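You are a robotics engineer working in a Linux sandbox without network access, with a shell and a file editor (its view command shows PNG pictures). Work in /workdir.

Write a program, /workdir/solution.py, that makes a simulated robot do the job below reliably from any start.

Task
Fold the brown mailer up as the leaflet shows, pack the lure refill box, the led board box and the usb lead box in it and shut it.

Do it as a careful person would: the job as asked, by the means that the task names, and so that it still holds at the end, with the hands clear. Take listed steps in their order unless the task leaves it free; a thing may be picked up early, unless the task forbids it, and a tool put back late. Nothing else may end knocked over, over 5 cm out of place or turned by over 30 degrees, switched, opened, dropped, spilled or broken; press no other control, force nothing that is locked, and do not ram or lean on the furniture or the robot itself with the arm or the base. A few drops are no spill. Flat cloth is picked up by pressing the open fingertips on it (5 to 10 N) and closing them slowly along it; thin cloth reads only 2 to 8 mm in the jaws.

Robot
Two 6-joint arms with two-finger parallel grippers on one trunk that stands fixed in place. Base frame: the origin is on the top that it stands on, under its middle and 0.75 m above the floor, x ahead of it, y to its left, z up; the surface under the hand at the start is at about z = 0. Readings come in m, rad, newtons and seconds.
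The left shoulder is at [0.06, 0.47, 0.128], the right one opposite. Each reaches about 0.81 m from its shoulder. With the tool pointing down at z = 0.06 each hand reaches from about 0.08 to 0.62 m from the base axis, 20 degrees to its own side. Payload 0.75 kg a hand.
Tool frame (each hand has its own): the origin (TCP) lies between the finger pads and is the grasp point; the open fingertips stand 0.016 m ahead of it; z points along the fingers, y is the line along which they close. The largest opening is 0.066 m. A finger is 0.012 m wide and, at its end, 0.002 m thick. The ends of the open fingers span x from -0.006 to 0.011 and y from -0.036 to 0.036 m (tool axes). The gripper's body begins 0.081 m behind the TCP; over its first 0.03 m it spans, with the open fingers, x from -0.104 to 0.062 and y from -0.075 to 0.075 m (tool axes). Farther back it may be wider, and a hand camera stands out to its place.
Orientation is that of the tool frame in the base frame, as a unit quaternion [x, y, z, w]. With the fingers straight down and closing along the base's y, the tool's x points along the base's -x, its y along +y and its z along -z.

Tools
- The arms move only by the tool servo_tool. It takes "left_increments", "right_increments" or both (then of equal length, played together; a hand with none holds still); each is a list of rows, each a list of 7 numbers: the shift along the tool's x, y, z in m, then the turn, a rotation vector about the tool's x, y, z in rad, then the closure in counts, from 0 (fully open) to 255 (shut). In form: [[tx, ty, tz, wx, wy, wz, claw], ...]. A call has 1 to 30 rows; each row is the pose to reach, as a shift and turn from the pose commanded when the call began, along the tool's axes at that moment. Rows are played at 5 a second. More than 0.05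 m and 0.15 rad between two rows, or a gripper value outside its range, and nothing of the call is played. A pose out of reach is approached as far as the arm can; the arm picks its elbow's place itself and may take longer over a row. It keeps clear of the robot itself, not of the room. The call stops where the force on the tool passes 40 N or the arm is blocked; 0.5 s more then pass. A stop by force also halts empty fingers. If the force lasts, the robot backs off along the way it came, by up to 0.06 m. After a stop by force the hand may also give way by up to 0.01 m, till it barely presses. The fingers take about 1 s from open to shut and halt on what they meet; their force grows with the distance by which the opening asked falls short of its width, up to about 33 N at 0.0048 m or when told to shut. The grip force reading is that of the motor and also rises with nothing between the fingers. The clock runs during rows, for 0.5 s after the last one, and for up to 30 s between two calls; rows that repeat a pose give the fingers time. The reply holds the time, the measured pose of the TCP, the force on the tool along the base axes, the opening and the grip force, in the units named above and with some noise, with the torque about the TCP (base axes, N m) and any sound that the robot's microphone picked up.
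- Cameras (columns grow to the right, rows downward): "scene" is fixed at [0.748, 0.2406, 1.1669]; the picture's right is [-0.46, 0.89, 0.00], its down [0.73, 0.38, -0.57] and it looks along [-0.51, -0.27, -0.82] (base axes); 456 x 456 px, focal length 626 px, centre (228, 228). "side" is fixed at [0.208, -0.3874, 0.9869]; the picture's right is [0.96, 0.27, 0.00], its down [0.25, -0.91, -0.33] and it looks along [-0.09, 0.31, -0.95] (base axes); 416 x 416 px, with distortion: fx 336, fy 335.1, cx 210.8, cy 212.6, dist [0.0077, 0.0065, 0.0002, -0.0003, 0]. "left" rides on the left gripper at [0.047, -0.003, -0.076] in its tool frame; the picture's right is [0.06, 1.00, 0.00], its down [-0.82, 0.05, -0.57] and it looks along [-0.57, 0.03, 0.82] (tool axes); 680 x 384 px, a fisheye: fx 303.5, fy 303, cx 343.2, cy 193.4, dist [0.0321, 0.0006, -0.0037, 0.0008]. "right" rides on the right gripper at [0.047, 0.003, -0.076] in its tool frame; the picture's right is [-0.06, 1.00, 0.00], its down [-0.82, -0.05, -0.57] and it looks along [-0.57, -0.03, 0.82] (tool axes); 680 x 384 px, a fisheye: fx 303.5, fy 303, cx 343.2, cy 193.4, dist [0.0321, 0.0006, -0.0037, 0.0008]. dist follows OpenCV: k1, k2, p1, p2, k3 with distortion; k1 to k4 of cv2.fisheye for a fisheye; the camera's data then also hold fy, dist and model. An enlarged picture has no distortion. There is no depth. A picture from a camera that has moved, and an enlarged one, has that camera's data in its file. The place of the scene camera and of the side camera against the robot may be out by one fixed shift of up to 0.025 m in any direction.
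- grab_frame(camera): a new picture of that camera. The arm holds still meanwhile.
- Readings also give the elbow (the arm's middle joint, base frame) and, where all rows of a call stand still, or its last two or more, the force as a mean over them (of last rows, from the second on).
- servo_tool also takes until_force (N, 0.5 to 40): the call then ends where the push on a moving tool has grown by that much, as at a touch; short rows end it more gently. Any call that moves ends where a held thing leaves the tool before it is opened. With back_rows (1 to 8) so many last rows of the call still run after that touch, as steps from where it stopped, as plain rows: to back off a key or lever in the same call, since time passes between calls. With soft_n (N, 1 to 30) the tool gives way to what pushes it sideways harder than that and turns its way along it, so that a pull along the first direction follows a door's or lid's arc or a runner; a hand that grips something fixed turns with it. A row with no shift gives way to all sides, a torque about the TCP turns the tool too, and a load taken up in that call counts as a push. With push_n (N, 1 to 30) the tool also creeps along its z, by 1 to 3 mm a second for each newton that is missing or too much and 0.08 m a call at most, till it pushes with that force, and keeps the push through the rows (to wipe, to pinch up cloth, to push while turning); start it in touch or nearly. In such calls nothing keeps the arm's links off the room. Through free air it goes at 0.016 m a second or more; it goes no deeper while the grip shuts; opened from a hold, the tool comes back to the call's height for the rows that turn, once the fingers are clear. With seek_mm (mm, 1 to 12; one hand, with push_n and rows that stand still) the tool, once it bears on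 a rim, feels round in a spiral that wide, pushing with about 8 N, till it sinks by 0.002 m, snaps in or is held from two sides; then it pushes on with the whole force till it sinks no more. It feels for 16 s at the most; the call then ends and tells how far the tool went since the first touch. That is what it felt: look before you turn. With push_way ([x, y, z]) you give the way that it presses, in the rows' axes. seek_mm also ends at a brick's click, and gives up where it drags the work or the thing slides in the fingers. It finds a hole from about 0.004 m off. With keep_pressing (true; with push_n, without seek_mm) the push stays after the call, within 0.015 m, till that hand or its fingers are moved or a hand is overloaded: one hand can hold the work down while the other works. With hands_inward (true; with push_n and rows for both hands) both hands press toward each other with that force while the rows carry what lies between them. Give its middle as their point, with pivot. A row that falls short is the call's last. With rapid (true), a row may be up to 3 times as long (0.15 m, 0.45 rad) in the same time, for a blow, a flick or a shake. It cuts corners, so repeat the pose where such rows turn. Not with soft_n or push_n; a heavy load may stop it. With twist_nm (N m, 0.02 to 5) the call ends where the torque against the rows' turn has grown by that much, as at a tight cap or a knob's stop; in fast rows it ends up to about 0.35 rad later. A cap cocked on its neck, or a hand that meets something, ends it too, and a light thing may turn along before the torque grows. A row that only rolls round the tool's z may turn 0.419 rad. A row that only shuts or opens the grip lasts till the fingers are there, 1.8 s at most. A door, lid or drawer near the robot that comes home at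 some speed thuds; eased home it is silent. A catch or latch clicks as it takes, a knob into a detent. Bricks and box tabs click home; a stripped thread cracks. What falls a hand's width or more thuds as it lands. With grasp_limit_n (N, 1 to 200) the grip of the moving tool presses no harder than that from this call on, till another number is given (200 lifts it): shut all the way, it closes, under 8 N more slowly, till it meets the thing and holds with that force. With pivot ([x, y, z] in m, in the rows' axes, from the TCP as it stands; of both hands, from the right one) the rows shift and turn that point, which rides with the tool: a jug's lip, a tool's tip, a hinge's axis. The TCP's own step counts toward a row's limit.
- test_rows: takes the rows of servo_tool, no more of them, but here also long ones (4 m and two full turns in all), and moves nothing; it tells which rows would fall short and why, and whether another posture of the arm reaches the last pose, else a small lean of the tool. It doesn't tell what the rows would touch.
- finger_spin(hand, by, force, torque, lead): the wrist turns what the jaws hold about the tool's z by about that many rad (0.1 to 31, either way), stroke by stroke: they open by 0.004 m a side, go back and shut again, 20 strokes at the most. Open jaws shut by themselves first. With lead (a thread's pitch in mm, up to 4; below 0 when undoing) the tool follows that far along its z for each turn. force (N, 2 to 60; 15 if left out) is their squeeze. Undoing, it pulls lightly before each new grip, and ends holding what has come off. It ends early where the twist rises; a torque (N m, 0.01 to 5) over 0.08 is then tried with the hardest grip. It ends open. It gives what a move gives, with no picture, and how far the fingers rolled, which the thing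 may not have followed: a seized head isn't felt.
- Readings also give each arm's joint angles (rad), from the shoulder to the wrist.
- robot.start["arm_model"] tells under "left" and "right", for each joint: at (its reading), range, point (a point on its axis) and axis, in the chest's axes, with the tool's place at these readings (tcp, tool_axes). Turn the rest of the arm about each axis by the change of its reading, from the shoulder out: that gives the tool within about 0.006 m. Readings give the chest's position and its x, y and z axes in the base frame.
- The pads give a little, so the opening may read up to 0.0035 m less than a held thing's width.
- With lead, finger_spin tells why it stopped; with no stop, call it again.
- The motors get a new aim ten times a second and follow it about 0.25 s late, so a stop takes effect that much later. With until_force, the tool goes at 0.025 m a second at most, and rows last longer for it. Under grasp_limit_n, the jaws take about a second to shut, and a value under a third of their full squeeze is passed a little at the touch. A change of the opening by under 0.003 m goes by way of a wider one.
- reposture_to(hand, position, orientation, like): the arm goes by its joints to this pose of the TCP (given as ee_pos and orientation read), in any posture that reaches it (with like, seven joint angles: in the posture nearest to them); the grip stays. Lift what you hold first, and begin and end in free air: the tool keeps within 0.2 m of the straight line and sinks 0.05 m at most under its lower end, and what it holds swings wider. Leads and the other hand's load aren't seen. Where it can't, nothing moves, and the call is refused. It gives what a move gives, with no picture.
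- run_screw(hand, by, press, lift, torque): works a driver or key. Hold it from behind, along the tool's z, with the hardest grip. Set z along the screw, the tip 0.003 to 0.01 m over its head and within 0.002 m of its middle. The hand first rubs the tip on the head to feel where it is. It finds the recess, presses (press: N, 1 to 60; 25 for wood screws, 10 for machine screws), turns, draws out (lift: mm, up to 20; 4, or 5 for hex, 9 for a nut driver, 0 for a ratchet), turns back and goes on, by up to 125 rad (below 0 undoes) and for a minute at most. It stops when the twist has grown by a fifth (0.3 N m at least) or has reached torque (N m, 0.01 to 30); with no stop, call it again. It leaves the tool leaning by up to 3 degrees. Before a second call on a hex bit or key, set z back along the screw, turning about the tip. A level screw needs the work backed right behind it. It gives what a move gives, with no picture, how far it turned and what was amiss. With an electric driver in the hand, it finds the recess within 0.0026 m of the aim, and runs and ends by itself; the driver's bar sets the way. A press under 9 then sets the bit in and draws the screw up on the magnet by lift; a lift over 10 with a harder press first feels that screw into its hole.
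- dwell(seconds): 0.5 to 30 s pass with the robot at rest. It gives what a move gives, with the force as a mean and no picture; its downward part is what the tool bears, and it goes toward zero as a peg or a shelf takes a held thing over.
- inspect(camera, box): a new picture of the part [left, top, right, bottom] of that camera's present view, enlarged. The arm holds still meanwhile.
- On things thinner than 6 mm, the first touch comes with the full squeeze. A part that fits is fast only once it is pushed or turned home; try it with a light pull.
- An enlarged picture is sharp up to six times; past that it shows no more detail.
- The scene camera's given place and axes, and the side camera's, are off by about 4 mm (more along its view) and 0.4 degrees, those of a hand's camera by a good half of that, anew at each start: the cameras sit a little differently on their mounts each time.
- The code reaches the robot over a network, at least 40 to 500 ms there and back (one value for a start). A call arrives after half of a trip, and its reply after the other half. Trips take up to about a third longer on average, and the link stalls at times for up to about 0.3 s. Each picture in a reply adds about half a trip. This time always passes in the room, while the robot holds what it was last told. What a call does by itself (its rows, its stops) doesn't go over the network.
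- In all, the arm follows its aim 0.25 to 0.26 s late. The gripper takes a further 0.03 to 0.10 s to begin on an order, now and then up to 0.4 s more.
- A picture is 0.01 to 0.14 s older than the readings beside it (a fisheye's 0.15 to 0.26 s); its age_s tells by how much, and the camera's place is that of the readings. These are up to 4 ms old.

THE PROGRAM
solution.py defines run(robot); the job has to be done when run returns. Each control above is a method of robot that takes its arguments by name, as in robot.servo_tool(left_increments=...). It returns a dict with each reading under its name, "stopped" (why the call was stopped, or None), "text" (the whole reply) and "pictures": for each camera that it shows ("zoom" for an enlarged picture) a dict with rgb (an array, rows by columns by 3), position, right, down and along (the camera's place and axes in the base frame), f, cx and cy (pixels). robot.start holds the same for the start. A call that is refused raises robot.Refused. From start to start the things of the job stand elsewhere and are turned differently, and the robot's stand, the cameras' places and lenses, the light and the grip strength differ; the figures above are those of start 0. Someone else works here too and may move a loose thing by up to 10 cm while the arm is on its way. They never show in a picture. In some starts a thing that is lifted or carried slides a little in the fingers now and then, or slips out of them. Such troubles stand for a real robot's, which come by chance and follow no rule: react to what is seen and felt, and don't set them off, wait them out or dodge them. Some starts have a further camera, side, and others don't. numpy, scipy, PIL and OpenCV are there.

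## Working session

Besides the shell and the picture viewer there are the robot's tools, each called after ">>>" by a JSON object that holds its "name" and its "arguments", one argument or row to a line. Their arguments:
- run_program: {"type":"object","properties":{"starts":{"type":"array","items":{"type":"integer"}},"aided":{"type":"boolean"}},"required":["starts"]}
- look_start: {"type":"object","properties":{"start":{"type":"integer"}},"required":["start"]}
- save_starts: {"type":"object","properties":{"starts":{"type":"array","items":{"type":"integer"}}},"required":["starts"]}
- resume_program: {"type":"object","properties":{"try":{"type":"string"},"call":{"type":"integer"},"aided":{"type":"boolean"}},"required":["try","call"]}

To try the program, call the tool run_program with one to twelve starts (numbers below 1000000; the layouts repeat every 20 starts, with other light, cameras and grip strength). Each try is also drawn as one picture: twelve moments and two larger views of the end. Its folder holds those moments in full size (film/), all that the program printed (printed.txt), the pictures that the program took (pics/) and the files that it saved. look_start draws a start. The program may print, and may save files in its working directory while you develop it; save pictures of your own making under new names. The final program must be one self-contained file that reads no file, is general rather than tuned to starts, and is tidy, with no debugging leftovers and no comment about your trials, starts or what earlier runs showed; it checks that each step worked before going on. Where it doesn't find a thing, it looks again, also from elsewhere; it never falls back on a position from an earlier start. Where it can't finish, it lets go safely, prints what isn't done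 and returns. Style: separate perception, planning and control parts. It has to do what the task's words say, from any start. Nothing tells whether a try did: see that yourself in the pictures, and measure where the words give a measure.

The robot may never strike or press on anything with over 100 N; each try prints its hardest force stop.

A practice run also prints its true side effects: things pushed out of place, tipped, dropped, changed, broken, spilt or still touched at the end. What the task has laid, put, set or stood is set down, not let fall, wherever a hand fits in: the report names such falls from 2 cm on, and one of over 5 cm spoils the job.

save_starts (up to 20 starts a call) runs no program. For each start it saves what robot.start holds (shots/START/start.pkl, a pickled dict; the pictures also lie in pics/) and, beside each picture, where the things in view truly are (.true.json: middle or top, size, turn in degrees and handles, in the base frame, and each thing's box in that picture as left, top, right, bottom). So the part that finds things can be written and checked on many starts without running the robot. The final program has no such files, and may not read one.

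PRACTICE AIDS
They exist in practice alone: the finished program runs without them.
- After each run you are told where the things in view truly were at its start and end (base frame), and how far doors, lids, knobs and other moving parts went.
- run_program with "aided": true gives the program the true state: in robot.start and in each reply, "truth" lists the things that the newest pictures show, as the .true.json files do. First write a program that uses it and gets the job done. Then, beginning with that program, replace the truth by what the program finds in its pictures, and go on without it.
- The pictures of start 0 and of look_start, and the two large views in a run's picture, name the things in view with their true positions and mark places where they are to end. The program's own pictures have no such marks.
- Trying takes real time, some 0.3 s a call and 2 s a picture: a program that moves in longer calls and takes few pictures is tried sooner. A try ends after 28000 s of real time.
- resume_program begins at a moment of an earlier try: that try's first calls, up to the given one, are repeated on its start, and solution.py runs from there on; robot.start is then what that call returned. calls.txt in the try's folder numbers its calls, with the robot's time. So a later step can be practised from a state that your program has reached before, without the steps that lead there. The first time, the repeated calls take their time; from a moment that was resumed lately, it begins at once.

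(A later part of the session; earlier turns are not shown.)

```bash
cd /workdir; for s in 8 4; do echo "#### $s"; W=170 ./lg 050 $s | grep -v "glance sh\|HEARD\|anchor" | grep -v "^\[.*\(grip\|raise\|rock\|down\|shift\|clamp\|latch\) " | awk '/locate lure/{p=1} p||/plan|FAILED|TEXT|slide|seen/' | cut -c1-170; done
```

```text
#### 8
 plan ('lift', 'front') 0.12 R:alo=62,asi=0,fli=1 1s
 plan ('lift', 'front') 0.01 R:alo=30,asi=0,fli=1 0s
 plan ('lift', 'front') 0.02 R:alo=30,asi=0,fli=1 0s
 plan ('lift', 'front') 0.0 R:alo=-30,asi=0,fli=1 0s
 plan ('overfold', 'front') 0.0 R:alo=-45,asi=0,fli=1 0s
 plan ('overfold', 'front') 0.0 R:alo=-45,asi=0,fli=1 0s
 plan ('lift', 'back') 0.91 R:azi=45,lea=52,rol=315,fol=0,ris=0 L:alo=-60,asi=12,fli=-1 0s
 plan ('overfold', 'back') 1.46 R:azi=45,lea=58,rol=180,fol=0,ris=0 L:x=-158,y=0,azi=180,lea=40,rol=180 1s
 slide L:alo=40,asi=0,fli=1 [ 248.4  -21.4 -108.5] -> [188.4  18.6 131.5] 14
 plan ('fold', ('back ear', -1)) 1.54 R:azi=180,lea=51,rol=135,fol=0.3,ris=20 L:x=150,y=-20,azi=240,lea=16,rol=0 6s
 plan ('fold', ('front ear', -1)) 0.88 R:asi=90,swi=0,fli=1 L:x=125,y=-20,azi=270,lea=0,rol=0 1s
 slide R:alo=40,asi=0,fli=-1 [190.3  15.9 131.6] -> [250.3 -24.1  41.6] 10
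 plan ('fold', ('back ear', 1)) 1.09 L:azi=30,lea=58,rol=180,fol=0.45,ris=20 R:x=-150,y=-20,azi=300,lea=0,rol=0 6s
 plan ('fold', ('front ear', 1)) 1.41 R:asi=105,swi=0,fli=-1 L:x=-150,y=-20,azi=90,lea=16,rol=180 0s
 plan ('right', 'back') 0.48 L:azi=30,lea=56,rol=225,fol=0,ris=0 R:x=-45,y=-20,azi=330,lea=16,rol=270 1s
 slide R:alo=40,asi=30,fli=-1 [254.6 -24.4  41.2] -> [314.6  -4.4 101.2] 7
 plan ('roll', ('inner', -1)) 0.72 R:alo=-24,asi=0,fli=-1 L:alo=-45,asi=-24,fli=1 4s
   TEXT 219 ['heard: click, click']
 plan ('roll', ('inner', 1)) 1.4 L:alo=0,asi=20,fli=1 R:alo=45,asi=12,fli=1 0s
   TEXT 242 ['heard: click, click']
  locate lure refill box [ 132.3 -329.2  175.6] 12.0 calls 2 true [134.0, -324.0, 20.0, -94, 'age', 0]
 slide R:alo=40,asi=0,fli=1 [312.1  -6.7 101.8] -> [292.1 -26.7  81.8] 3
 plan ('pack', 'lure refill box') 0.01 R:asi=23,fli=1 4s
  [265] fetch R:asi=23,fli=1 [ 130.2 -328.7  175.2] op 45.1 true [137.0, -287.0, 98.0, -94, 'age', 0]
  no travel ['right'] ((25,),)
    snap 270 | BW=88 FW=89 LBE=90 LFE=90 LIW=99 LOW=90 LWT=80 RBE=90 RFE=90 RIW=99 ROW=90 RWT=80 | [291, -18, 2] 82 t0
    snap 272 | BW=88 FW=89 LBE=90 LFE=90 LIW=99 LOW=90 LWT=80 RBE=90 RFE=90 RIW=99 ROW=90 RWT=80 | [291, -18, 2] 82 t0
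  shows 0.91 [-1.5  4.9  1.6] true [287.0, -18.0, 11.0, 172, 'age', 0]
== lure refill box call 273 t=626 cpu=46 | BW=88 FW=89 LBE=90 LFE=90 LIW=99 LOW=90 LWT=80 RBE=90 RFE=90 RIW=99 ROW=90 RWT=80 | [291, -18, 2] 82 t0
  locate led board box [ 219.9 -330.1  178.7] 12.0 calls 2 true [222.0, -325.0, 20.0, -91, 'age', 0]
 plan ('pack', 'led board box') 0.0 R:asi=20,fli=1 0s
  [281] fetch R:asi=20,fli=1 [ 218.4 -331.9  178.6] op 49.1 true [223.0, -296.0, 99.0, -91, 'age', 0]
    snap 285 | BW=88 FW=89 LBE=90 LFE=90 LIW=99 LOW=90 LWT=80 RBE=90 RFE=90? RIW=99 ROW=90 RWT=80 | [291, -18, 2] 82 t0
    snap 287 | BW=88 FW=89 LBE=90 LFE=90 LIW=99 LOW=90 LWT=80 RBE=90 RFE=90 RIW=99 ROW=90 RWT=80 | [291, -18, 2] 82 t0
  shows 1.0 [-1.5  7.3  0.8] true [284.0, -17.0, 27.0, 172, 'age', 0]
== led board box call 288 t=656 cpu=48 | BW=88 FW=89 LBE=90 LFE=90 LIW=99 LOW=90 LWT=80 RBE=90 RFE=90 RIW=99 ROW=90 RWT=80 | [291, -18, 2] 82 t0
  locate usb lead box [ 307.8 -331.5 -175.9] 12.0 calls 2 true [310.0, -327.0, 21.0, -87, 'age', 0]
 plan ('pack', 'usb lead box') 0.0 R:asi=20,fli=1 0s
  [296] fetch R:asi=20,fli=1 [ 306.4 -333.4 -177.8] op 41.3 true [310.0, -298.0, 99.0, -88, 'age', 0]
    snap 300 | BW=88 FW=89 LBE=90 LFE=90? LIW=99 LOW=90 LWT=80 RBE=90 RFE=90? RIW=99 ROW=90 RWT=80 | [291, -18, 2] 82 t0
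    snap 302 | BW=88 FW=89 LBE=90 LFE=90? LIW=99 LOW=90 LWT=80 RBE=90 RFE=90? RIW=99 ROW=90 RWT=80 | [293, -17, 2] 82 t0
  shows 0.99 [ 0.4  9.  -0.4] true [282.0, -15.0, 44.0, 172, 'age', 0]
== usb lead box call 303 t=685 cpu=50 | BW=88 FW=89 LBE=90 LFE=90? LIW=99 LOW=90 LWT=80 RBE=90 RFE=90? RIW=99 ROW=90 RWT=80 | [293, -17, 2] 82 t0
 slide R:alo=40,asi=0,fli=1 [290.  -24.2  81.7] -> [330.  -44.2 121.7] 5
  [305] NO sh0.61 mv [ 0.3  0.9 -1.1]
 plan ('fold', ('wing', -1)) 0.09 R:asi=30,swi=0,fli=1 L:alo=-60,asi=0,fli=1 6s
[323] fold r tip [-45.2  47.8 117.3] err [-0.8 -2.   1.4] F [-1.  5.  0.] op 15.5
    snap 324 | BW=88? FW=91 LBE=90 LFE=90? LIW=99 LLW=163 LOW=90 LWT=80 RBE=90 RFE=90 RIW=99 ROW=90 RWT=80 | [331, -37, 2] 121 t0
== FW=90 BW=90 LFE=90 LBE=90 LLW=96 LOW=90 LWT=80 LIW=99 RFE=90 RBE=90 RLW=-4 ROW=90 RWT=80 RIW=99 call 330 t=749 cpu=58 | BW=91? FW=91 LBE=90 LFE=90? LIW=99? LLW=96 LOW=
 slide R:alo=40,asi=0,fli=1 [327.6 -44.1 121.5] -> [ 387.6 -104.1   71.5] 6
 plan ('fold', ('wing', 1)) 0.61 L:asi=15,swi=0,fli=1 R:alo=46,asi=24,fli=1 5s
[348] fold l tip [ 49.5  45.6 111.5] err [ 3.8 -3.7 -1.2] F [4. 4. 1.] op 15.0
    snap 349 | BW=91? FW=91 LBE=90 LFE=90 LIW=99 LLW=110 LOW=90 LWT=80 RBE=90 RFE=90? RIW=99 RLW=162 ROW=90 RWT=80 | [389, -97, 2] 71 t0
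== FW=90 BW=90 LFE=90 LBE=90 LLW=129 LOW=90 LWT=80 LIW=99 RFE=90 RBE=90 RLW=94 ROW=90 RWT=80 RIW=100 call 355 t=814 cpu=65 | BW=91? FW=91 LBE=90 LFE=90 LIW=99 LLW=96 LOW=
 plan ('fold', 'tuck') 1.11 R:alo=40,asi=-30,fli=1 L:x=89,y=0,azi=0,lea=36,rol=315 0s
  [359] NO sh0.67 mv [ 1.5 -0.5 -1.1] BAD LLW=129/96
[368] fold r tip [ 41.4  17.  174.3] err [-0.2 -2.2  0.1] F [ 0. -2.  3.] op 1.8
    snap 369 | BW=91 FW=91 LBE=90? LFE=90? LIW=99? LLW=96 LOW=90? LWT=80? RBE=90 RFE=90 RIW=99 RLW=93 ROW=90 RWT=80 TF=90 | [387, -95, 3] 71 t1
== FW=90 BW=90 TF=47 LFE=90 LBE=90 LLW=134 LOW=90 LWT=80 LIW=99 RFE=90 RBE=90 RLW=94 ROW=90 RWT=80 RIW=100 call 374 t=849 cpu=67 | BW=91 FW=91 LBE=90? LFE=90? LIW=99? LLW
 plan ('close', 'lid') 0.3 R:alo=0,asi=15,fli=-1 L:x=0,lea=56,fli=-1 0s
  no travel ['left', 'right'] ((25,),)
[384] part0 r tip [ -0.9   8.3 147.7] err [-2.3  1.9 -3.9] F [-0. -2.  7.] op 60.2
    snap 385 | BW=91 FW=91? LBE=90 LFE=90? LIW=99 LLW=96 LOW=90? LWT=80 L=24 RBE=90 RFE=90? RIW=99 RLW=93 ROW=90? RWT=80 TF=98 | [389, -97, 2] 70 t0
[386] part2 r tip [  5.6   4.8 108.6] err [ 4.  13.4  1.3] F [-5.  4. -1.] op 59.7
    snap 387 | BW=91 FW=91 LBE=90 LFE=90? LIW=99 LLW=96 LOW=90? LWT=80 L=15 RBE=90 RFE=90? RIW=99 RLW=93 ROW=90? RWT=80 TF=62 | [397, -96, 2] 71 t0
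[388] part4 r tip [ 7.7 -3.2 91.6] err [ 6.  14.4  7.5] F [-7.  6.  5.] op 60.1
    snap 389 | BW=91 FW=91 LBE=90 LFE=90? LIW=99 LLW=96 LOW=90? LWT=80 L=30 RBE=90 RFE=90? RIW=99 RLW=93 ROW=90? RWT=80 TF=70 | [397, -96, 2] 71 t0
[390] part6 r tip [  4.8 -25.3 105.2] err [ 2.6  7.6 22.2] F [ 2.  5. 23.] op 62.1
    snap 391 | BW=91 FW=91 LBE=90 LFE=90? LIW=99 LLW=96 LOW=90? LWT=80 L=10 RBE=90 RFE=90? RIW=99 RLW=93 ROW=90? RWT=80 TF=67 | [426, -113, 2] 65 t0
   TEXT 392 ['stopped in row 5 (right hand): the force on the tool passed its limit at 49 N (the readings are from after the stop); the commanded pose is now the measured
[392] fold STOPPED r tip [  6.5 -15.7 100.8] err [0. 0. 0.] F [ 3.  7. 39.] op 59.9
    snap 393 | BW=91 FW=91 LBE=90 LFE=90? LIW=99 LLW=96 LOW=90? LWT=80 RBE=90 RFE=90? RIW=99 RLW=93 ROW=90? RWT=80 TF=102 | [428, -116, 3] 64 t2
  [398] NO sh0.11 mv [-1.   1.9 -4.3] BAD TF=91/45 LLW=134/96 L~90 TF~90 LLW~90 RLW~90
  [405] seen sh0.82 mv [-12.7 -41.5 -10.4] BAD LLW=134/96 L~0
== FW=90 BW=90 L=8 TF=45 LFE=90 LBE=90 LLW=134 LOW=90 LWT=80 LIW=99 RFE=90 RBE=90 RLW=93 ROW=90 RWT=80 RIW=100 call 405 t=902 cpu=80 | BW=91? FW=91? LBE=90 LFE=90 LIW=99 
 plan ('close', 'lid') 0.62 R:alo=0,asi=15,fli=-1 L:x=0,lea=56,fli=-1 0s
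[413] part0 r tip [  1.2   9.  147.7] err [-0.3  2.8 -3.9] F [ 2. -2.  6.] op 59.8
    snap 414 | BW=91 FW=91? LBE=90 LFE=90? LIW=99 LLW=96 LOW=90? LWT=80 L=24 RBE=90 RFE=90? RIW=99 RLW=93 ROW=90? RWT=80 TF=97 | [420, -124, 2] 60 t0
[415] part2 r tip [  3.1   2.4 108.8] err [1.5 8.2 2.4] F [-6.  3.  3.] op 60.3
    snap 416 | BW=91 FW=91 LBE=90 LFE=90? LIW=99 LLW=96 LOW=90? LWT=80 L=25 RBE=90 RFE=90? RIW=99 RLW=93 ROW=90? RWT=80 TF=110 | [420, -124, 2] 60 t0
   TEXT 417 ['stopped in row 4 (right hand): the held thing left the tool; the commanded pose is now the measured one']
[417] part4 r tip [ 4.8  0.5 90.6] err [0. 0. 0.] F [ 4. -4.  4.] op 59.7
    snap 418 | BW=91 FW=91 LBE=90 LFE=90? LIW=99 LLW=96 LOW=90? LWT=80 L=27 RBE=90 RFE=90? RIW=99 RLW=93 ROW=90? RWT=80 TF=75 | [427, -128, 2] 60 t0
[419] part6 r tip [  5.  -25.2 109. ] err [ 2.6  8.  25.9] F [ 4.  4. 16.] op 61.8
    snap 420 | BW=91 FW=91 LBE=90 LFE=90? LIW=99? LLW=96 LOW=90? LWT=80 L=8 RBE=90 RFE=90? RIW=99 RLW=93 ROW=90? RWT=80 TF=68 | [455, -149, 2] 54 t0
[421] fold r tip [  8.6 -21.6 105.3] err [ 5.9 13.8 33.9] F [ 2.  9. 32.] op 61.8
    snap 422 | BW=91 FW=91 LBE=90 LFE=90? LIW=99? LLW=96 LOW=90? LWT=80 RBE=90 RFE=90? RIW=99 RLW=93 ROW=90? RWT=80 TF=92 | [457, -152, 2] 53 t0
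  [428] NO sh0.08 mv [-3.4  0.8 -1.3] BAD L=13/1 TF=77/85 LLW=134/96 L~90 TF~90 LLW~90 RLW~90
   TEXT 432 ['stopped in row 3 (right hand): the held thing left the tool; the commanded pose is now the measured one']
  [436] seen sh0.80 mv [-25.9 -35.6  -7.9] BAD LLW=144/96 L~0
== FW=90 BW=90 L=12 TF=67 LFE=90 LBE=90 LLW=142 LOW=90 LWT=80 LIW=100 RFE=90 RBE=90 RLW=93 ROW=90 RWT=80 RIW=99 call 436 t=974 cpu=84 | BW=91? FW=91? LBE=90 LFE=90 LIW=99
FAILED Trouble('dev: stuck')
  [439] seen sh0.82 mv [ 1.3 -1.3  0.1] BAD LLW=139/96
    snap 440 | BW=91? FW=91? LBE=90 LFE=90 LIW=99 LLW=96 LOW=90 LWT=80 L=10 RBE=90? RFE=90? RIW=99? RLW=93? ROW=90? RWT=80? TF=70 | [438, -167, 2] 52 t0
    snap 442 | BW=91? FW=91? LBE=90 LFE=90 LIW=99 LLW=96 LOW=90 LWT=80 L=10 RBE=90? RFE=90? RIW=99? RLW=93? ROW=90? RWT=80? TF=70 | [438, -167, 2] 52 t0
== END FW=90 BW=90 L=12 TF=69 LFE=90 LBE=90 LLW=140 LOW=90 LWT=80 LIW=100 RFE=90 RBE=90 RLW=93 ROW=90 RWT=80 RIW=99 call 442 t=990 cpu=84 | BW=91? FW=91? LBE=90 LFE=90 LI
#### 4
 plan ('lift', 'front') 0.36 R:alo=-62,asi=0,fli=-1 1s
 plan ('lift', 'front') 0.4 R:alo=-62,asi=0,fli=-1 0s
 plan ('lift', 'front') 0.35 R:alo=-62,asi=0,fli=-1 0s
   TEXT 28 ['stopped in row 6 (right hand): the held thing left the tool; the commanded pose is now the measured one']
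 plan ('lift', 'front') 0.4 R:alo=-30,asi=-16,fli=-1 0s
   TEXT 38 ['stopped in row 2 (right hand): the force on the tool passed its limit at 44 N (the readings are from after the stop); the commanded pose is now the measured 
 plan ('lift', 'front') 0.4 R:alo=-30,asi=-16,fli=-1 0s
   TEXT 47 ['stopped in row 6 (right hand): the held thing left the tool; the commanded pose is now the measured one']
 plan ('overfold', 'front') 0.3 R:alo=-45,asi=0,fli=-1 0s
 slide R:alo=40,asi=0,fli=1 [ 228.2 -156.6  109.9] -> [288.2 -56.6 159.9] 6
 plan ('lift', 'back') 1.12 R:azi=135,lea=52,rol=45,fol=0,ris=0 L:alo=60,asi=-12,fli=-1 2s
 slide R:alo=40,asi=0,fli=1 [282.9 -41.2 158.1] -> [ 282.9 -141.2  -61.9] 15
 plan ('overfold', 'back') 1.55 L:azi=120,lea=68,rol=270,fol=0.25,ris=0 R:x=158,y=0,azi=0,lea=40,rol=180 4s
 slide R:alo=40,asi=0,fli=1 [ 282.7 -148.7  -61.9] -> [ 322.7 -148.7  128.1] 18
 plan ('fold', ('back ear', -1)) 1.6 R:azi=165,lea=51,rol=135,fol=0.45,ris=20 L:x=150,y=-20,azi=240,lea=16,rol=0 4s
 plan ('fold', ('front ear', -1)) 0.62 R:asi=90,swi=0,fli=1 L:x=125,y=-20,azi=270,lea=0,rol=0 0s
 slide R:alo=40,asi=0,fli=-1 [ 319.4 -147.2  126.1] -> [179.4 -87.2  46.1] 9
 plan ('fold', ('back ear', 1)) 1.73 L:azi=15,lea=51,rol=180,fol=0.3,ris=20 R:x=-150,y=-20,azi=330,lea=16,rol=0 5s
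 slide R:alo=40,asi=0,fli=-1 [179.2 -88.8  45.9] -> [179.2 -48.8  85.9] 5
 plan ('fold', ('front ear', 1)) 0.64 L:asi=75,swi=0,fli=-1 R:x=-125,y=-20,azi=180,lea=0,rol=180 4s
  [205] seen sh0.92 mv [-1.6 -0.4 -0.2] RFE~2
 plan ('right', 'back') 1.92 R:azi=150,lea=38,rol=225,fol=0,ris=0 L:x=120,y=-20,azi=300,lea=16,rol=315 0s
 slide R:alo=40,asi=0,fli=1 [179.3 -49.6  86.4] -> [ 219.3 -169.6  146.4] 7
 plan ('roll', ('inner', -1)) 0.56 R:alo=-24,asi=0,fli=-1 L:alo=-60,asi=-12,fli=-1 3s
   TEXT 245 ['heard: click, click']
 slide R:alo=40,asi=0,fli=-1 [ 217.7 -168.5  146.3] -> [157.7 -48.5  36.3] 12
 plan ('roll', ('inner', 1)) 0.2 L:alo=12,asi=0,fli=1 R:alo=60,asi=0,fli=1 3s
   TEXT 279 ['the left forearm leant on something, up to 16 N', 'heard: click, click']
  locate lure refill box [356.3 204.9 127.1] 12.0 calls 2 true [355.0, 206.0, 20.0, 37, 'age', 0]
 slide R:alo=40,asi=0,fli=-1 [156.3 -49.8  36.4] -> [156.3  -9.8  66.4] 4
  [289] NO sh0.39 mv [1.7 0.3 1. ]
 plan ('pack', 'lure refill box') 0.03 L:asi=20,fli=1 3s
  [305] fetch L:asi=20,fli=1 [355.8 206.1 126.8] op 44.6 true [380.0, 223.0, 98.0, 37, 'age', 0]
    snap 309 | BW=88 FW=89 LBE=90 LFE=90 LIW=99 LOW=90 LWT=80 RBE=90 RFE=90 RIW=99 ROW=90 RWT=80 | [156, -10, 2] 66 t0
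    snap 311 | BW=88 FW=89 LBE=90 LFE=90 LIW=99 LOW=90 LWT=80 RBE=90 RFE=90 RIW=99 ROW=90 RWT=80 | [156, -10, 2] 66 t0
  shows 1.0 [2.  5.3 0.3] true [151.0, -8.0, 11.0, -23, 'age', 0]
== lure refill box call 312 t=661 cpu=48 | BW=88 FW=89 LBE=90 LFE=90 LIW=99 LOW=90 LWT=80 RBE=90 RFE=90 RIW=99 ROW=90 RWT=80 | [156, -10, 2] 66 t0
  locate led board box [299.3 271.9 130.6] 12.0 calls 2 true [298.0, 272.0, 20.0, 40, 'age', 0]
 plan ('pack', 'led board box') 0.03 L:asi=20,fli=1 0s
  [320] fetch L:asi=20,fli=1 [297.6 273.3 130.9] op 49.2 true [321.0, 294.0, 99.0, 41, 'age', 0]
    snap 324 | BW=88 FW=89 LBE=90 LFE=90 LIW=99 LOW=90 LWT=80 RBE=90? RFE=90 RIW=99 ROW=90 RWT=80 | [156, -10, 2] 66 t0
    snap 326 | BW=88 FW=89 LBE=90 LFE=90 LIW=99 LOW=90 LWT=80 RBE=90? RFE=90 RIW=99 ROW=90 RWT=80 | [156, -11, 2] 66 t0
  shows 1.0 [  0.1   6.4 179.9] true [150.0, -9.0, 27.0, -24, 'age', 0]
== led board box call 327 t=685 cpu=49 | BW=88 FW=89 LBE=90 LFE=90 LIW=99 LOW=90 LWT=80 RBE=90? RFE=90 RIW=99 ROW=90 RWT=80 | [156, -11, 2] 66 t0
  locate usb lead box [242.3 338.2 134.4] 12.0 calls 2 true [241.0, 339.0, 21.0, 44, 'age', 0]
 plan ('pack', 'usb lead box') 0.03 L:asi=20,fli=1 0s
  [335] fetch L:asi=20,fli=1 [240.4 340.2 133.1] op 41.1 true [263.0, 360.0, 100.0, 44, 'age', 0]
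    snap 339 | BW=88 FW=89 LBE=90 LFE=90 LIW=99 LOW=90 LWT=80 RBE=90? RFE=90? RIW=99 ROW=90 RWT=80 | [156, -11, 2] 66 t0
    snap 341 | BW=88 FW=89 LBE=90 LFE=90 LIW=99 LOW=90 LWT=80 RBE=90? RFE=90? RIW=99 ROW=90 RWT=80 | [156, -11, 2] 66 t0
  shows 0.95 [0.  6.9 1.7] true [149.0, -9.0, 44.0, -22, 'age', 0]
== usb lead box call 342 t=710 cpu=50 | BW=88 FW=89 LBE=90 LFE=90 LIW=99 LOW=90 LWT=80 RBE=90? RFE=90? RIW=99 ROW=90 RWT=80 | [156, -11, 2] 66 t0
 slide R:alo=40,asi=0,fli=-1 [157.6 -12.3  66.7] -> [197.6  47.7 136.7] 8
  [345] NO sh0.44 mv [2.  0.4 0.6] BAD LLW=-7/1
 plan ('fold', ('wing', -1)) 0.09 R:asi=30,swi=0,fli=1 L:alo=-60,asi=0,fli=1 4s
[363] fold r tip [-47.7  51.3 113.6] err [-3.4 -1.7 -2.7] F [-1.  4.  0.] op 15.3
    snap 364 | BW=88? FW=90 LBE=90 LFE=90? LIW=99 LLW=162 LOW=90 LWT=80 L=-3 RBE=90 RFE=90 RIW=99 ROW=90 RWT=80 | [196, 49, 2] 136 t0
== FW=90 BW=90 LFE=90 LBE=90 LLW=97 LOW=90 LWT=80 LIW=99 RFE=90 RBE=90 ROW=90 RWT=80 RIW=100 call 370 t=771 cpu=55 | BW=91? FW=90 LBE=90 LFE=90? LIW=99? LLW=96 LOW=90? LW
 slide R:alo=40,asi=0,fli=-1 [197.5  50.8 136.3] -> [257.5  10.8  46.3] 10
  [373] NO sh0.49 mv [-0.2  1.2  1.3] L~90
 plan ('fold', ('wing', 1)) 0.09 L:asi=30,swi=0,fli=-1 R:alo=46,asi=0,fli=-1 3s
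[391] fold l tip [ 45.8  49.6 114.5] err [ 1.3  0.1 -1.3] F [2. 5. 0.] op 15.0
    snap 392 | BW=91 FW=90 LBE=90 LFE=90 LIW=99 LLW=96 LOW=90 LWT=80 RBE=90 RFE=90? RIW=99? RLW=162 ROW=90? RWT=80 | [254, 9, 2] 47 t0
  [398] NO sh0.65 mv [-0.4 -0.4  0.7] RLW~7
  [403] seen sh0.89 mv [-0.1 -2.3  0.7] RLW~1
== FW=90 BW=90 LFE=90 LBE=90 LLW=97 LOW=90 LWT=80 LIW=100 RFE=90 RBE=90 RLW=96 ROW=90 RWT=80 RIW=99 call 403 t=838 cpu=61 | BW=91? FW=90? LBE=90? LFE=90 LIW=99 LLW=96 LOW
 plan ('fold', 'tuck') 0.7 R:alo=-40,asi=-15,fli=1 L:x=89,y=0,azi=0,lea=36,rol=315 0s
  [407] NO sh0.69 mv [-0.   2.3 -0.6]
[416] fold r tip [-37.6  18.6 175.9] err [ 0.7 -0.7  1.9] F [-1. -1.  4.] op 1.9
    snap 417 | BW=91 FW=90 LBE=90? LFE=90? LIW=99? LLW=96 LOW=90? LWT=80 RBE=90 RFE=90 RIW=99 RLW=96 ROW=90 RWT=80 TF=87 | [254, 9, 3] 47 t1
== FW=90 BW=90 TF=45 LFE=90 LBE=90 LLW=97 LOW=90 LWT=80 LIW=100 RFE=90 RBE=90 RLW=94 ROW=90 RWT=80 RIW=100 call 422 t=869 cpu=64 | BW=91 FW=90 LBE=90? LFE=90? LIW=99? LLW
 plan ('close', 'lid') 1.49 R:alo=-30,asi=15,fli=-1 L:x=-30,lea=56,fli=-1 0s
  no travel ['left', 'right'] ((25,),)
[432] part0 r tip [-28.3   8.5 150.5] err [ 0.2  2.2 -1.2] F [7. 2. 6.] op 60.0
    snap 433 | BW=91 FW=90? LBE=90 LFE=90 LIW=99 LLW=96 LOW=90 LWT=80 L=26 RBE=90 RFE=90? RIW=99? RLW=96 ROW=90? RWT=80? TF=94 | [256, 7, 2] 47 t0
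[434] part2 r tip [-31.8   5.  107.8] err [-3.3 13.7  0.5] F [4. 3. 2.] op 59.8
    snap 435 | BW=91 FW=90 LBE=90 LFE=90 LIW=99 LLW=95 LOW=90 LWT=80 L=15 RBE=90 RFE=90? RIW=99? RLW=95 ROW=90? RWT=80? TF=58 | [259, 4, 2] 48 t0
[436] part4 r tip [-30.8  -1.5  89.5] err [-2.3 16.   5.4] F [2. 2. 8.] op 60.4
    snap 437 | BW=91 FW=90 LBE=90 LFE=90 LIW=99 LLW=95 LOW=90 LWT=80 L=28 RBE=90? RFE=90? RIW=99? RLW=95 ROW=90? RWT=80? TF=69 | [261, 3, 2] 48 t0
[438] part6 r tip [-25.5 -22.1 102.3] err [ 2.3 10.4 19.3] F [-5.  3. 17.] op 61.9
    snap 439 | BW=91 FW=90 LBE=90 LFE=90 LIW=99 LLW=95 LOW=90 LWT=80 L=12 RBE=90? RFE=90? RIW=99? RLW=95 ROW=90? RWT=80? TF=65 | [286, -15, 2] 45 t0
   TEXT 440 ['stopped in row 5 (right hand): the force on the tool passed its limit at 40 N (the readings are from after the stop); the commanded pose is now the measured
[440] fold STOPPED r tip [-24.8 -27.4  96.5] err [0. 0. 0.] F [-2.  1. 33.] op 61.1
    snap 441 | BW=91 FW=90 LBE=90 LFE=90 LIW=99 LLW=95 LOW=90 LWT=80 RBE=90? RFE=90? RIW=99? RLW=95 ROW=90? RWT=80? TF=82 | [297, -27, 2] 45 t1
   TEXT 442 ['stopped in row 4 (right hand): the held thing left the tool; the commanded pose is now the measured one']
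  [447] NO sh0.13 mv [ 4.2 -0.2 -1.7] BAD L=54/6 TF=66/47 L~90 TF~90 LLW~90 RLW~90
  [454] seen sh0.83 mv [ -0.4 -57.3  -2.6] L~0
== FW=90 BW=90 L=10 TF=42 LFE=90 LBE=90 LLW=96 LOW=90 LWT=80 LIW=100 RFE=90 RBE=90 RLW=95 ROW=90 RWT=80 RIW=99 call 454 t=924 cpu=74 | BW=91? FW=90? LBE=90 LFE=90 LIW=99 
 plan ('close', 'lid') 1.19 R:alo=0,asi=15,fli=-1 L:x=-30,lea=56,fli=-1 0s
[462] part0 r tip [ -0.1   5.8 147.1] err [-1.5 -0.5 -4.6] F [8. 2. 4.] op 60.1
    snap 463 | BW=91 FW=90 LBE=90 LFE=90 LIW=99 LLW=95 LOW=90 LWT=80 L=26 RBE=90 RFE=90? RIW=99? RLW=95 ROW=90? RWT=80? TF=96 | [296, -33, 2] 44 t0
[464] part2 r tip [ -0.9   3.6 108.5] err [-2.5  9.2  2.1] F [5. 2. 5.] op 60.6
    snap 465 | BW=91 FW=90 LBE=90 LFE=90 LIW=99 LLW=95 LOW=90 LWT=80 L=22 RBE=90 RFE=90? RIW=99? RLW=95 ROW=90? RWT=80 TF=104 | [296, -33, 2] 44 t0
[466] part4 r tip [-0.2 -0.9 93. ] err [-1.9 13.4  8.8] F [-1.  2. 11.] op 60.7
    snap 467 | BW=91 FW=90 LBE=90 LFE=90? LIW=99 LLW=95 LOW=90 LWT=80 L=32 RBE=90? RFE=90? RIW=99? RLW=95 ROW=90? RWT=80 TF=89 | [297, -33, 2] 44 t0
[468] part6 r tip [  5.3 -21.9  99.8] err [ 3.1 10.5 16.8] F [-2.  1. 15.] op 59.9
    snap 469 | BW=91 FW=90 LBE=90 LFE=90? LIW=99 LLW=95 LOW=90 LWT=80 L=4 RBE=90? RFE=90? RIW=99? RLW=95 ROW=90? RWT=80 TF=106 | [332, -66, 2] 41 t0
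   TEXT 470 ['stopped in row 6 (right hand): the force on the tool passed its limit at 41 N (the readings are from after the stop); the commanded pose is now the measured
[470] fold STOPPED r tip [  5.8 -29.1  94.7] err [0. 0. 0.] F [ 4.  2. 40.] op 60.8
    snap 471 | BW=91 FW=90 LBE=90 LFE=90? LIW=99 LLW=95 LOW=90 LWT=80 L=7 RBE=90? RFE=90? RIW=99 RLW=95 ROW=90? RWT=80 TF=131 | [333, -74, 4] 37 t3
  [476] NO sh0.09 mv [-2.1  3.6 -5.9] BAD L=25/7 TF=89/65 L~90 TF~90 LLW~90 RLW~90
  [483] seen sh0.84 mv [-13.7 -51.3  -6.2] BAD TF=53/61 L~0
== FW=90 BW=90 L=13 TF=53 LFE=90 LBE=90 LLW=96 LOW=90 LWT=80 LIW=100 RFE=90 RBE=90 RLW=95 ROW=90 RWT=80 RIW=99 call 483 t=971 cpu=78 | BW=91? FW=90? LBE=90 LFE=90 LIW=99 
FAILED Trouble('dev: stuck')
  [486] seen sh0.88 mv [1.5 0.2 0. ]
    snap 487 | BW=91? FW=90? LBE=90 LFE=90 LIW=99 LLW=95 LOW=90 LWT=80 L=11 RBE=90? RFE=90? RIW=99? RLW=95? ROW=90? RWT=80? TF=61 | [320, -77, 2] 38 t0
    snap 489 | BW=91? FW=90? LBE=90 LFE=90 LIW=99 LLW=95 LOW=90 LWT=80 L=11 RBE=90? RFE=90? RIW=99? RLW=95? ROW=90? RWT=80? TF=61 | [320, -77, 2] 38 t0
== END FW=90 BW=90 L=12 TF=59 LFE=90 LBE=90 LLW=95 LOW=90 LWT=80 LIW=100 RFE=90 RBE=90 RLW=95 ROW=90 RWT=80 RIW=99 call 489 t=987 cpu=78 | BW=91? FW=90? LBE=90 LFE=90 LIW
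```

```bash
cd /workdir; ls; wc -l src/*.py; cat solution.py; cat exp.py
```

```text
__pycache__
ctl.py
dev.py
ed.py
exp.py
harness.py
id1.py
lg
lib.py
mock.py
my
o
ortho.py
pics
runs
shots
solution.py
src
start0
t1.py
t2.py
t3.py
t4.py
t5.py
t6.py
t7.py
t8.py
t9.py
   123 src/a_geometry.py
   100 src/b_mailer.py
   178 src/c_robot.py
   533 src/d_vision.py
   200 src/e_planning.py
   656 src/e_strokes.py
    84 src/e_tslides.py
   187 src/e_umoves.py
   201 src/f_control.py
   275 src/g_bench.py
   267 src/h_job.py
  2804 total
import sys; sys.path.insert(0,'/workdir')
from exp import *
@guarded
def run(robot):
    x=robot.start['pictures']['scene']['position'][0]
    b=begin(robot,cls=Dev); b.robot.real=1797940132+2700; b.survey(); mark(b,'cal')
    b.patience={('lift','front'):14,('lift','back'):3,'roll':2,'fold':3,'seat':2,'close':2}; b.robot.until=1700
    if abs(b.mailer.place[1,3]-5)>8:
        b.snaps={'finish'}
        attempt(b.work_off,b.agenda.walls); b.stuck=None; late(b)
    else:
        dev.folding_tuck=bare_tuck
        b.work_off(only_walls(b)); late(b)
from harness import *
def notes(c): w=c.strokes.ways; return c.side[0].upper()+':'+','.join(f'{n[:3]}={w[n][c.index]:g}' for n in w.dtype.names)
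def _gs(v):
    d=dict(v.__dict__); d['rgb']=d['rgb'].astype(np.uint8)
    for k in('light','brown','green'): d.pop(k,None)
    return d
def _ss(v,d):
    v.__dict__.update(d); v.rgb=v.rgb.astype(np.float32); s=cv2.GaussianBlur(v.rgb,(0,0),0.8)+8
    v.light=np.log(s.mean(2)); v.brown=np.log(s[...,0]/s[...,2]); v.green=np.log(s[...,1]/np.sqrt(s[...,0]*s[...,2]))
View.__getstate__=_gs; View.__setstate__=_ss
def _gr(r): d=dict(r.__dict__); d.pop('fields',None); return d
Room.__getstate__=_gr
_measure=dev.measure; LAST={}
def spy_measure(V,m,s0,firm=()):
    s=_measure(V,m,s0,firm); LAST.update(V=V,m=m,s0=s0,s=s); return s
dev.measure=spy_measure
def believed(m): return ' '.join(f'{short(tname(c))}={np.degrees(a):.0f}' for c,a in m.folds.items() if a and c!='tipped')+' TIPPED'*bool(m.folds.get('tipped'))
class Dev(Job):
    loud={'clamp','latch','fold','finish','grip','rock','down','raise','lead','shift'}; snaps=False; current=('',); split=('close',)
    def report(b,tag,m0,creases=()):
        tr=b.robot.truth; n=b.robot.n; s=LAST['s']
        pickle.dump((LAST['V'],LAST['m'],LAST['s0'],s.mailer,dict(tr)),open(f'o{n}.pkl','wb'))
        bad=[f"{short(tname(c))}={np.degrees(s.mailer.folds[c]):.0f}/{tr[tname(c)]['now']:.0f}" for c in CREASES if tr.get(tname(c),{}).get('n',0)>n-len(LAST['V']) and abs(np.degrees(s.mailer.folds[c])-tr[tname(c)]['now'])>4]
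        log(f'  [{n}] {tag} sh{s.share:.2f} mv',xyt(inverse(m0.place)@s.mailer.place),*(['BAD',*bad] if bad else []),*[f'{short(tname(c))}~{d:.0f}' for c,d in s.doubts.items() if d>12 or c in creases])
    def observe(b,*names):
        m=b.mailer
        try: Job.observe(b,*names)
        finally: b.report('seen',m,names)
    def glance(b,src,*names):
        m=b.mailer; s=Job.glance(b,src,*names); b.report('glance'+'' if s else 'NO',m,names); return s
    def prepare(b,moves):
        t=time.process_time(); mv,p=Job.prepare(b,moves); b.current=mv.name
        log(' plan',mv.name,round(p.cost,2),*[notes(c) for c in p[1:] if c],f'{time.process_time()-t:.0f}s'); return mv,p
    def slide(b,grip,places):
        log(' slide',notes(grip),xyt(places[0]),'->',xyt(places[-1]),len(places)); Job.slide(b,grip,places)
    def travel(b,goals,*a):
        r=Job.travel(b,goals,*a)
        if not r: log('  no travel',list(goals),a)
        return r
    def play(b,c,*legs,**o):
        n=b.robot.n
        if b.current[0] in b.split and legs==('fold',):
            ks=c.keys(b.mailer.place,'fold')
            for i in range(0,len(ks)-2,2):
                if not b.driver.follow(c.side,ks[i:i+2],9): log('   split stopped'); return False
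                show(b,c.side,f'part{i}'); b.snap()
            r=b.driver.follow(c.side,ks[i+2:],**o)
        else: r=Job.play(b,c,*legs,**o)
        if b.robot.n==n: return r
        if not r or set(legs)&b.loud: show(b,c.side,'+'.join(legs)+('' if r else ' STOPPED'))
        if b.snaps and b.snaps&set(legs): b.snap()
        if {'clamp','latch','ease'}&set(legs): b.robot.grab_frame(camera=OTHER[c.side]); log('    g',b.robot.moved.get(c.side+'_gripper_force'),b.robot.angles())
        return r
    def snap(b,cam='scene'):
        v=b.shoot(cam,apply(b.mailer.place,[(x,y,z) for x in(-150,150) for y in(-80,80) for z in (0,120)])); cv2.imwrite(f'f{b.robot.n}.png',v.rgb[:,:,::-1].astype(np.uint8)); log('    snap',b.robot.n,b.robot.angles())
    def carry_out(b,moves):
        mv=Job.carry_out(b,moves); b.done=getattr(b,'done',[])+[mv.name]; mark(b,believed(b.mailer))
        if b.done.count(mv.name)>=b.patience.get(mv.name,b.patience.get(mv.name[0],4)): b.stuck=mv.name
        return mv
    patience={('lift','front'):6,'roll':2}; stuck=None
    def work_off(b,due):
        def d(shape):
            m=due(shape)
            if any(x.name==b.stuck for x in m): raise Trouble('dev: stuck')
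            return m
        return Job.work_off(b,d)
    def search(b,views,finder,what):
        def f(V):
            t=time.process_time(); r=finder(V); log('  find',what,len(V),round(r.score,2),xyt(r.place),f'{time.process_time()-t:.0f}s'); return r
        return Job.search(b,views,f,what)
    def tp(b,parcel):
        t=b.robot.truth.get(parcel.name); return t and (vec(*t['centre'])*1000).round(1).tolist()+[round(t['yaw']),'age',b.robot.n-t['n']]
    def locate(b,parcel,near):
        n=b.robot.n; r=Job.locate(b,parcel,near); log('  locate',parcel.name,xyt(r),r[2,3].round(1),'calls',b.robot.n-n,'true',b.tp(parcel)); return r
    def fetch(b,parcel,pick,planned):
        r=Job.fetch(b,parcel,pick,planned); log(f'  [{b.robot.n}] fetch',notes(pick),None if r is None else xyt(r),'op',round(b.arms[pick.side].opening,1),'true',b.tp(parcel)); return r
    def shows(b,side,parcel,near):
        v=b.shoot(side); f=find_parcel([v],parcel,near,32,b.support); pickle.dump((v,near,b.level,b.mailer),open(f'p{b.robot.n}.pkl','wb'))
        log('  shows',round(f.score,2),xyt(inverse(near)@f.place),'true',b.tp(parcel)); return True
    def set_down(b,side,down,opened):
        b.driver.follow(side, down, 8, hold=1); show(b,side,'down'); b.snap()
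        b.arms[side].loaded = False
        b.driver.follow(side, opened, 14); b.snap()
    def key(b): return '/workdir/my/cal/%s.pkl'%'_'.join(f'{v:.0f}' for v in b.firsts['scene'].read_pose[:3,3])
    def store(b): pickle.dump((b.calibration,b.room,b.mailer,{s:(a.bias,a.friction) for s,a in b.arms.items()}),open(b.key(),'wb'))
    def survey(b):
        if not os.path.exists(b.key()): Job.survey(b); return b.store()
        for side,arm in b.arms.items(): b.driver.swing(side,[np.append(arm.q[0],RAISED[1:])],OPEN)
        b.calibration,b.room,b.mailer,S=pickle.load(open(b.key(),'rb')); b.seen=b.mailer
        for s,a in b.arms.items(): a.chain=Chain(s,b.calibration.errors[s]); a.bias,a.friction=S[s]
    def calibrate(b):
        r=Job.calibrate(b); log('  calibrated',r,xyt(b.mailer.place),[b.calibration.count(s) for s in b.calibration.errors]); return r
def resume(robot,run,n): return begin(robot,run,n,Dev)
def guarded(f):
    def run(robot):
        try: f(robot)
        except Exception: log(traceback.format_exc()[-1200:])
    return run

def attempt(f,*a):
    try: f(*a); return True
    except KeyError: raise
    except Exception as e: log('FAILED',repr(e) if isinstance(e,Trouble) else traceback.format_exc()[-900:])
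def bare_tuck(shape,tries):
    st=_ft(shape,tries); return Step(st.strokes,presses(shape,(-150,-125,125,150),(-20,0),16,opening=52))
_ft=dev.folding_tuck
def only_walls(b): return lambda sh:[m for m in b.agenda.walls(sh) if m.name[0] in('lift','overfold')]
def late(b,parcels=PARCELS):
    b.snaps={'fold'}
    for p in parcels:
        attempt(b.pack,p); mark(b,p.name)
    for _ in range(4):
        if attempt(b.work_off,b.agenda.lid) or not b.stuck or b.stuck[0]=='close': break
        b.agenda.tries[b.stuck]=100; b.stuck=None
    b.observe(); b.snap(); b.robot.dwell(seconds=10); b.snap(); mark(b,'END '+believed(b.mailer))
```

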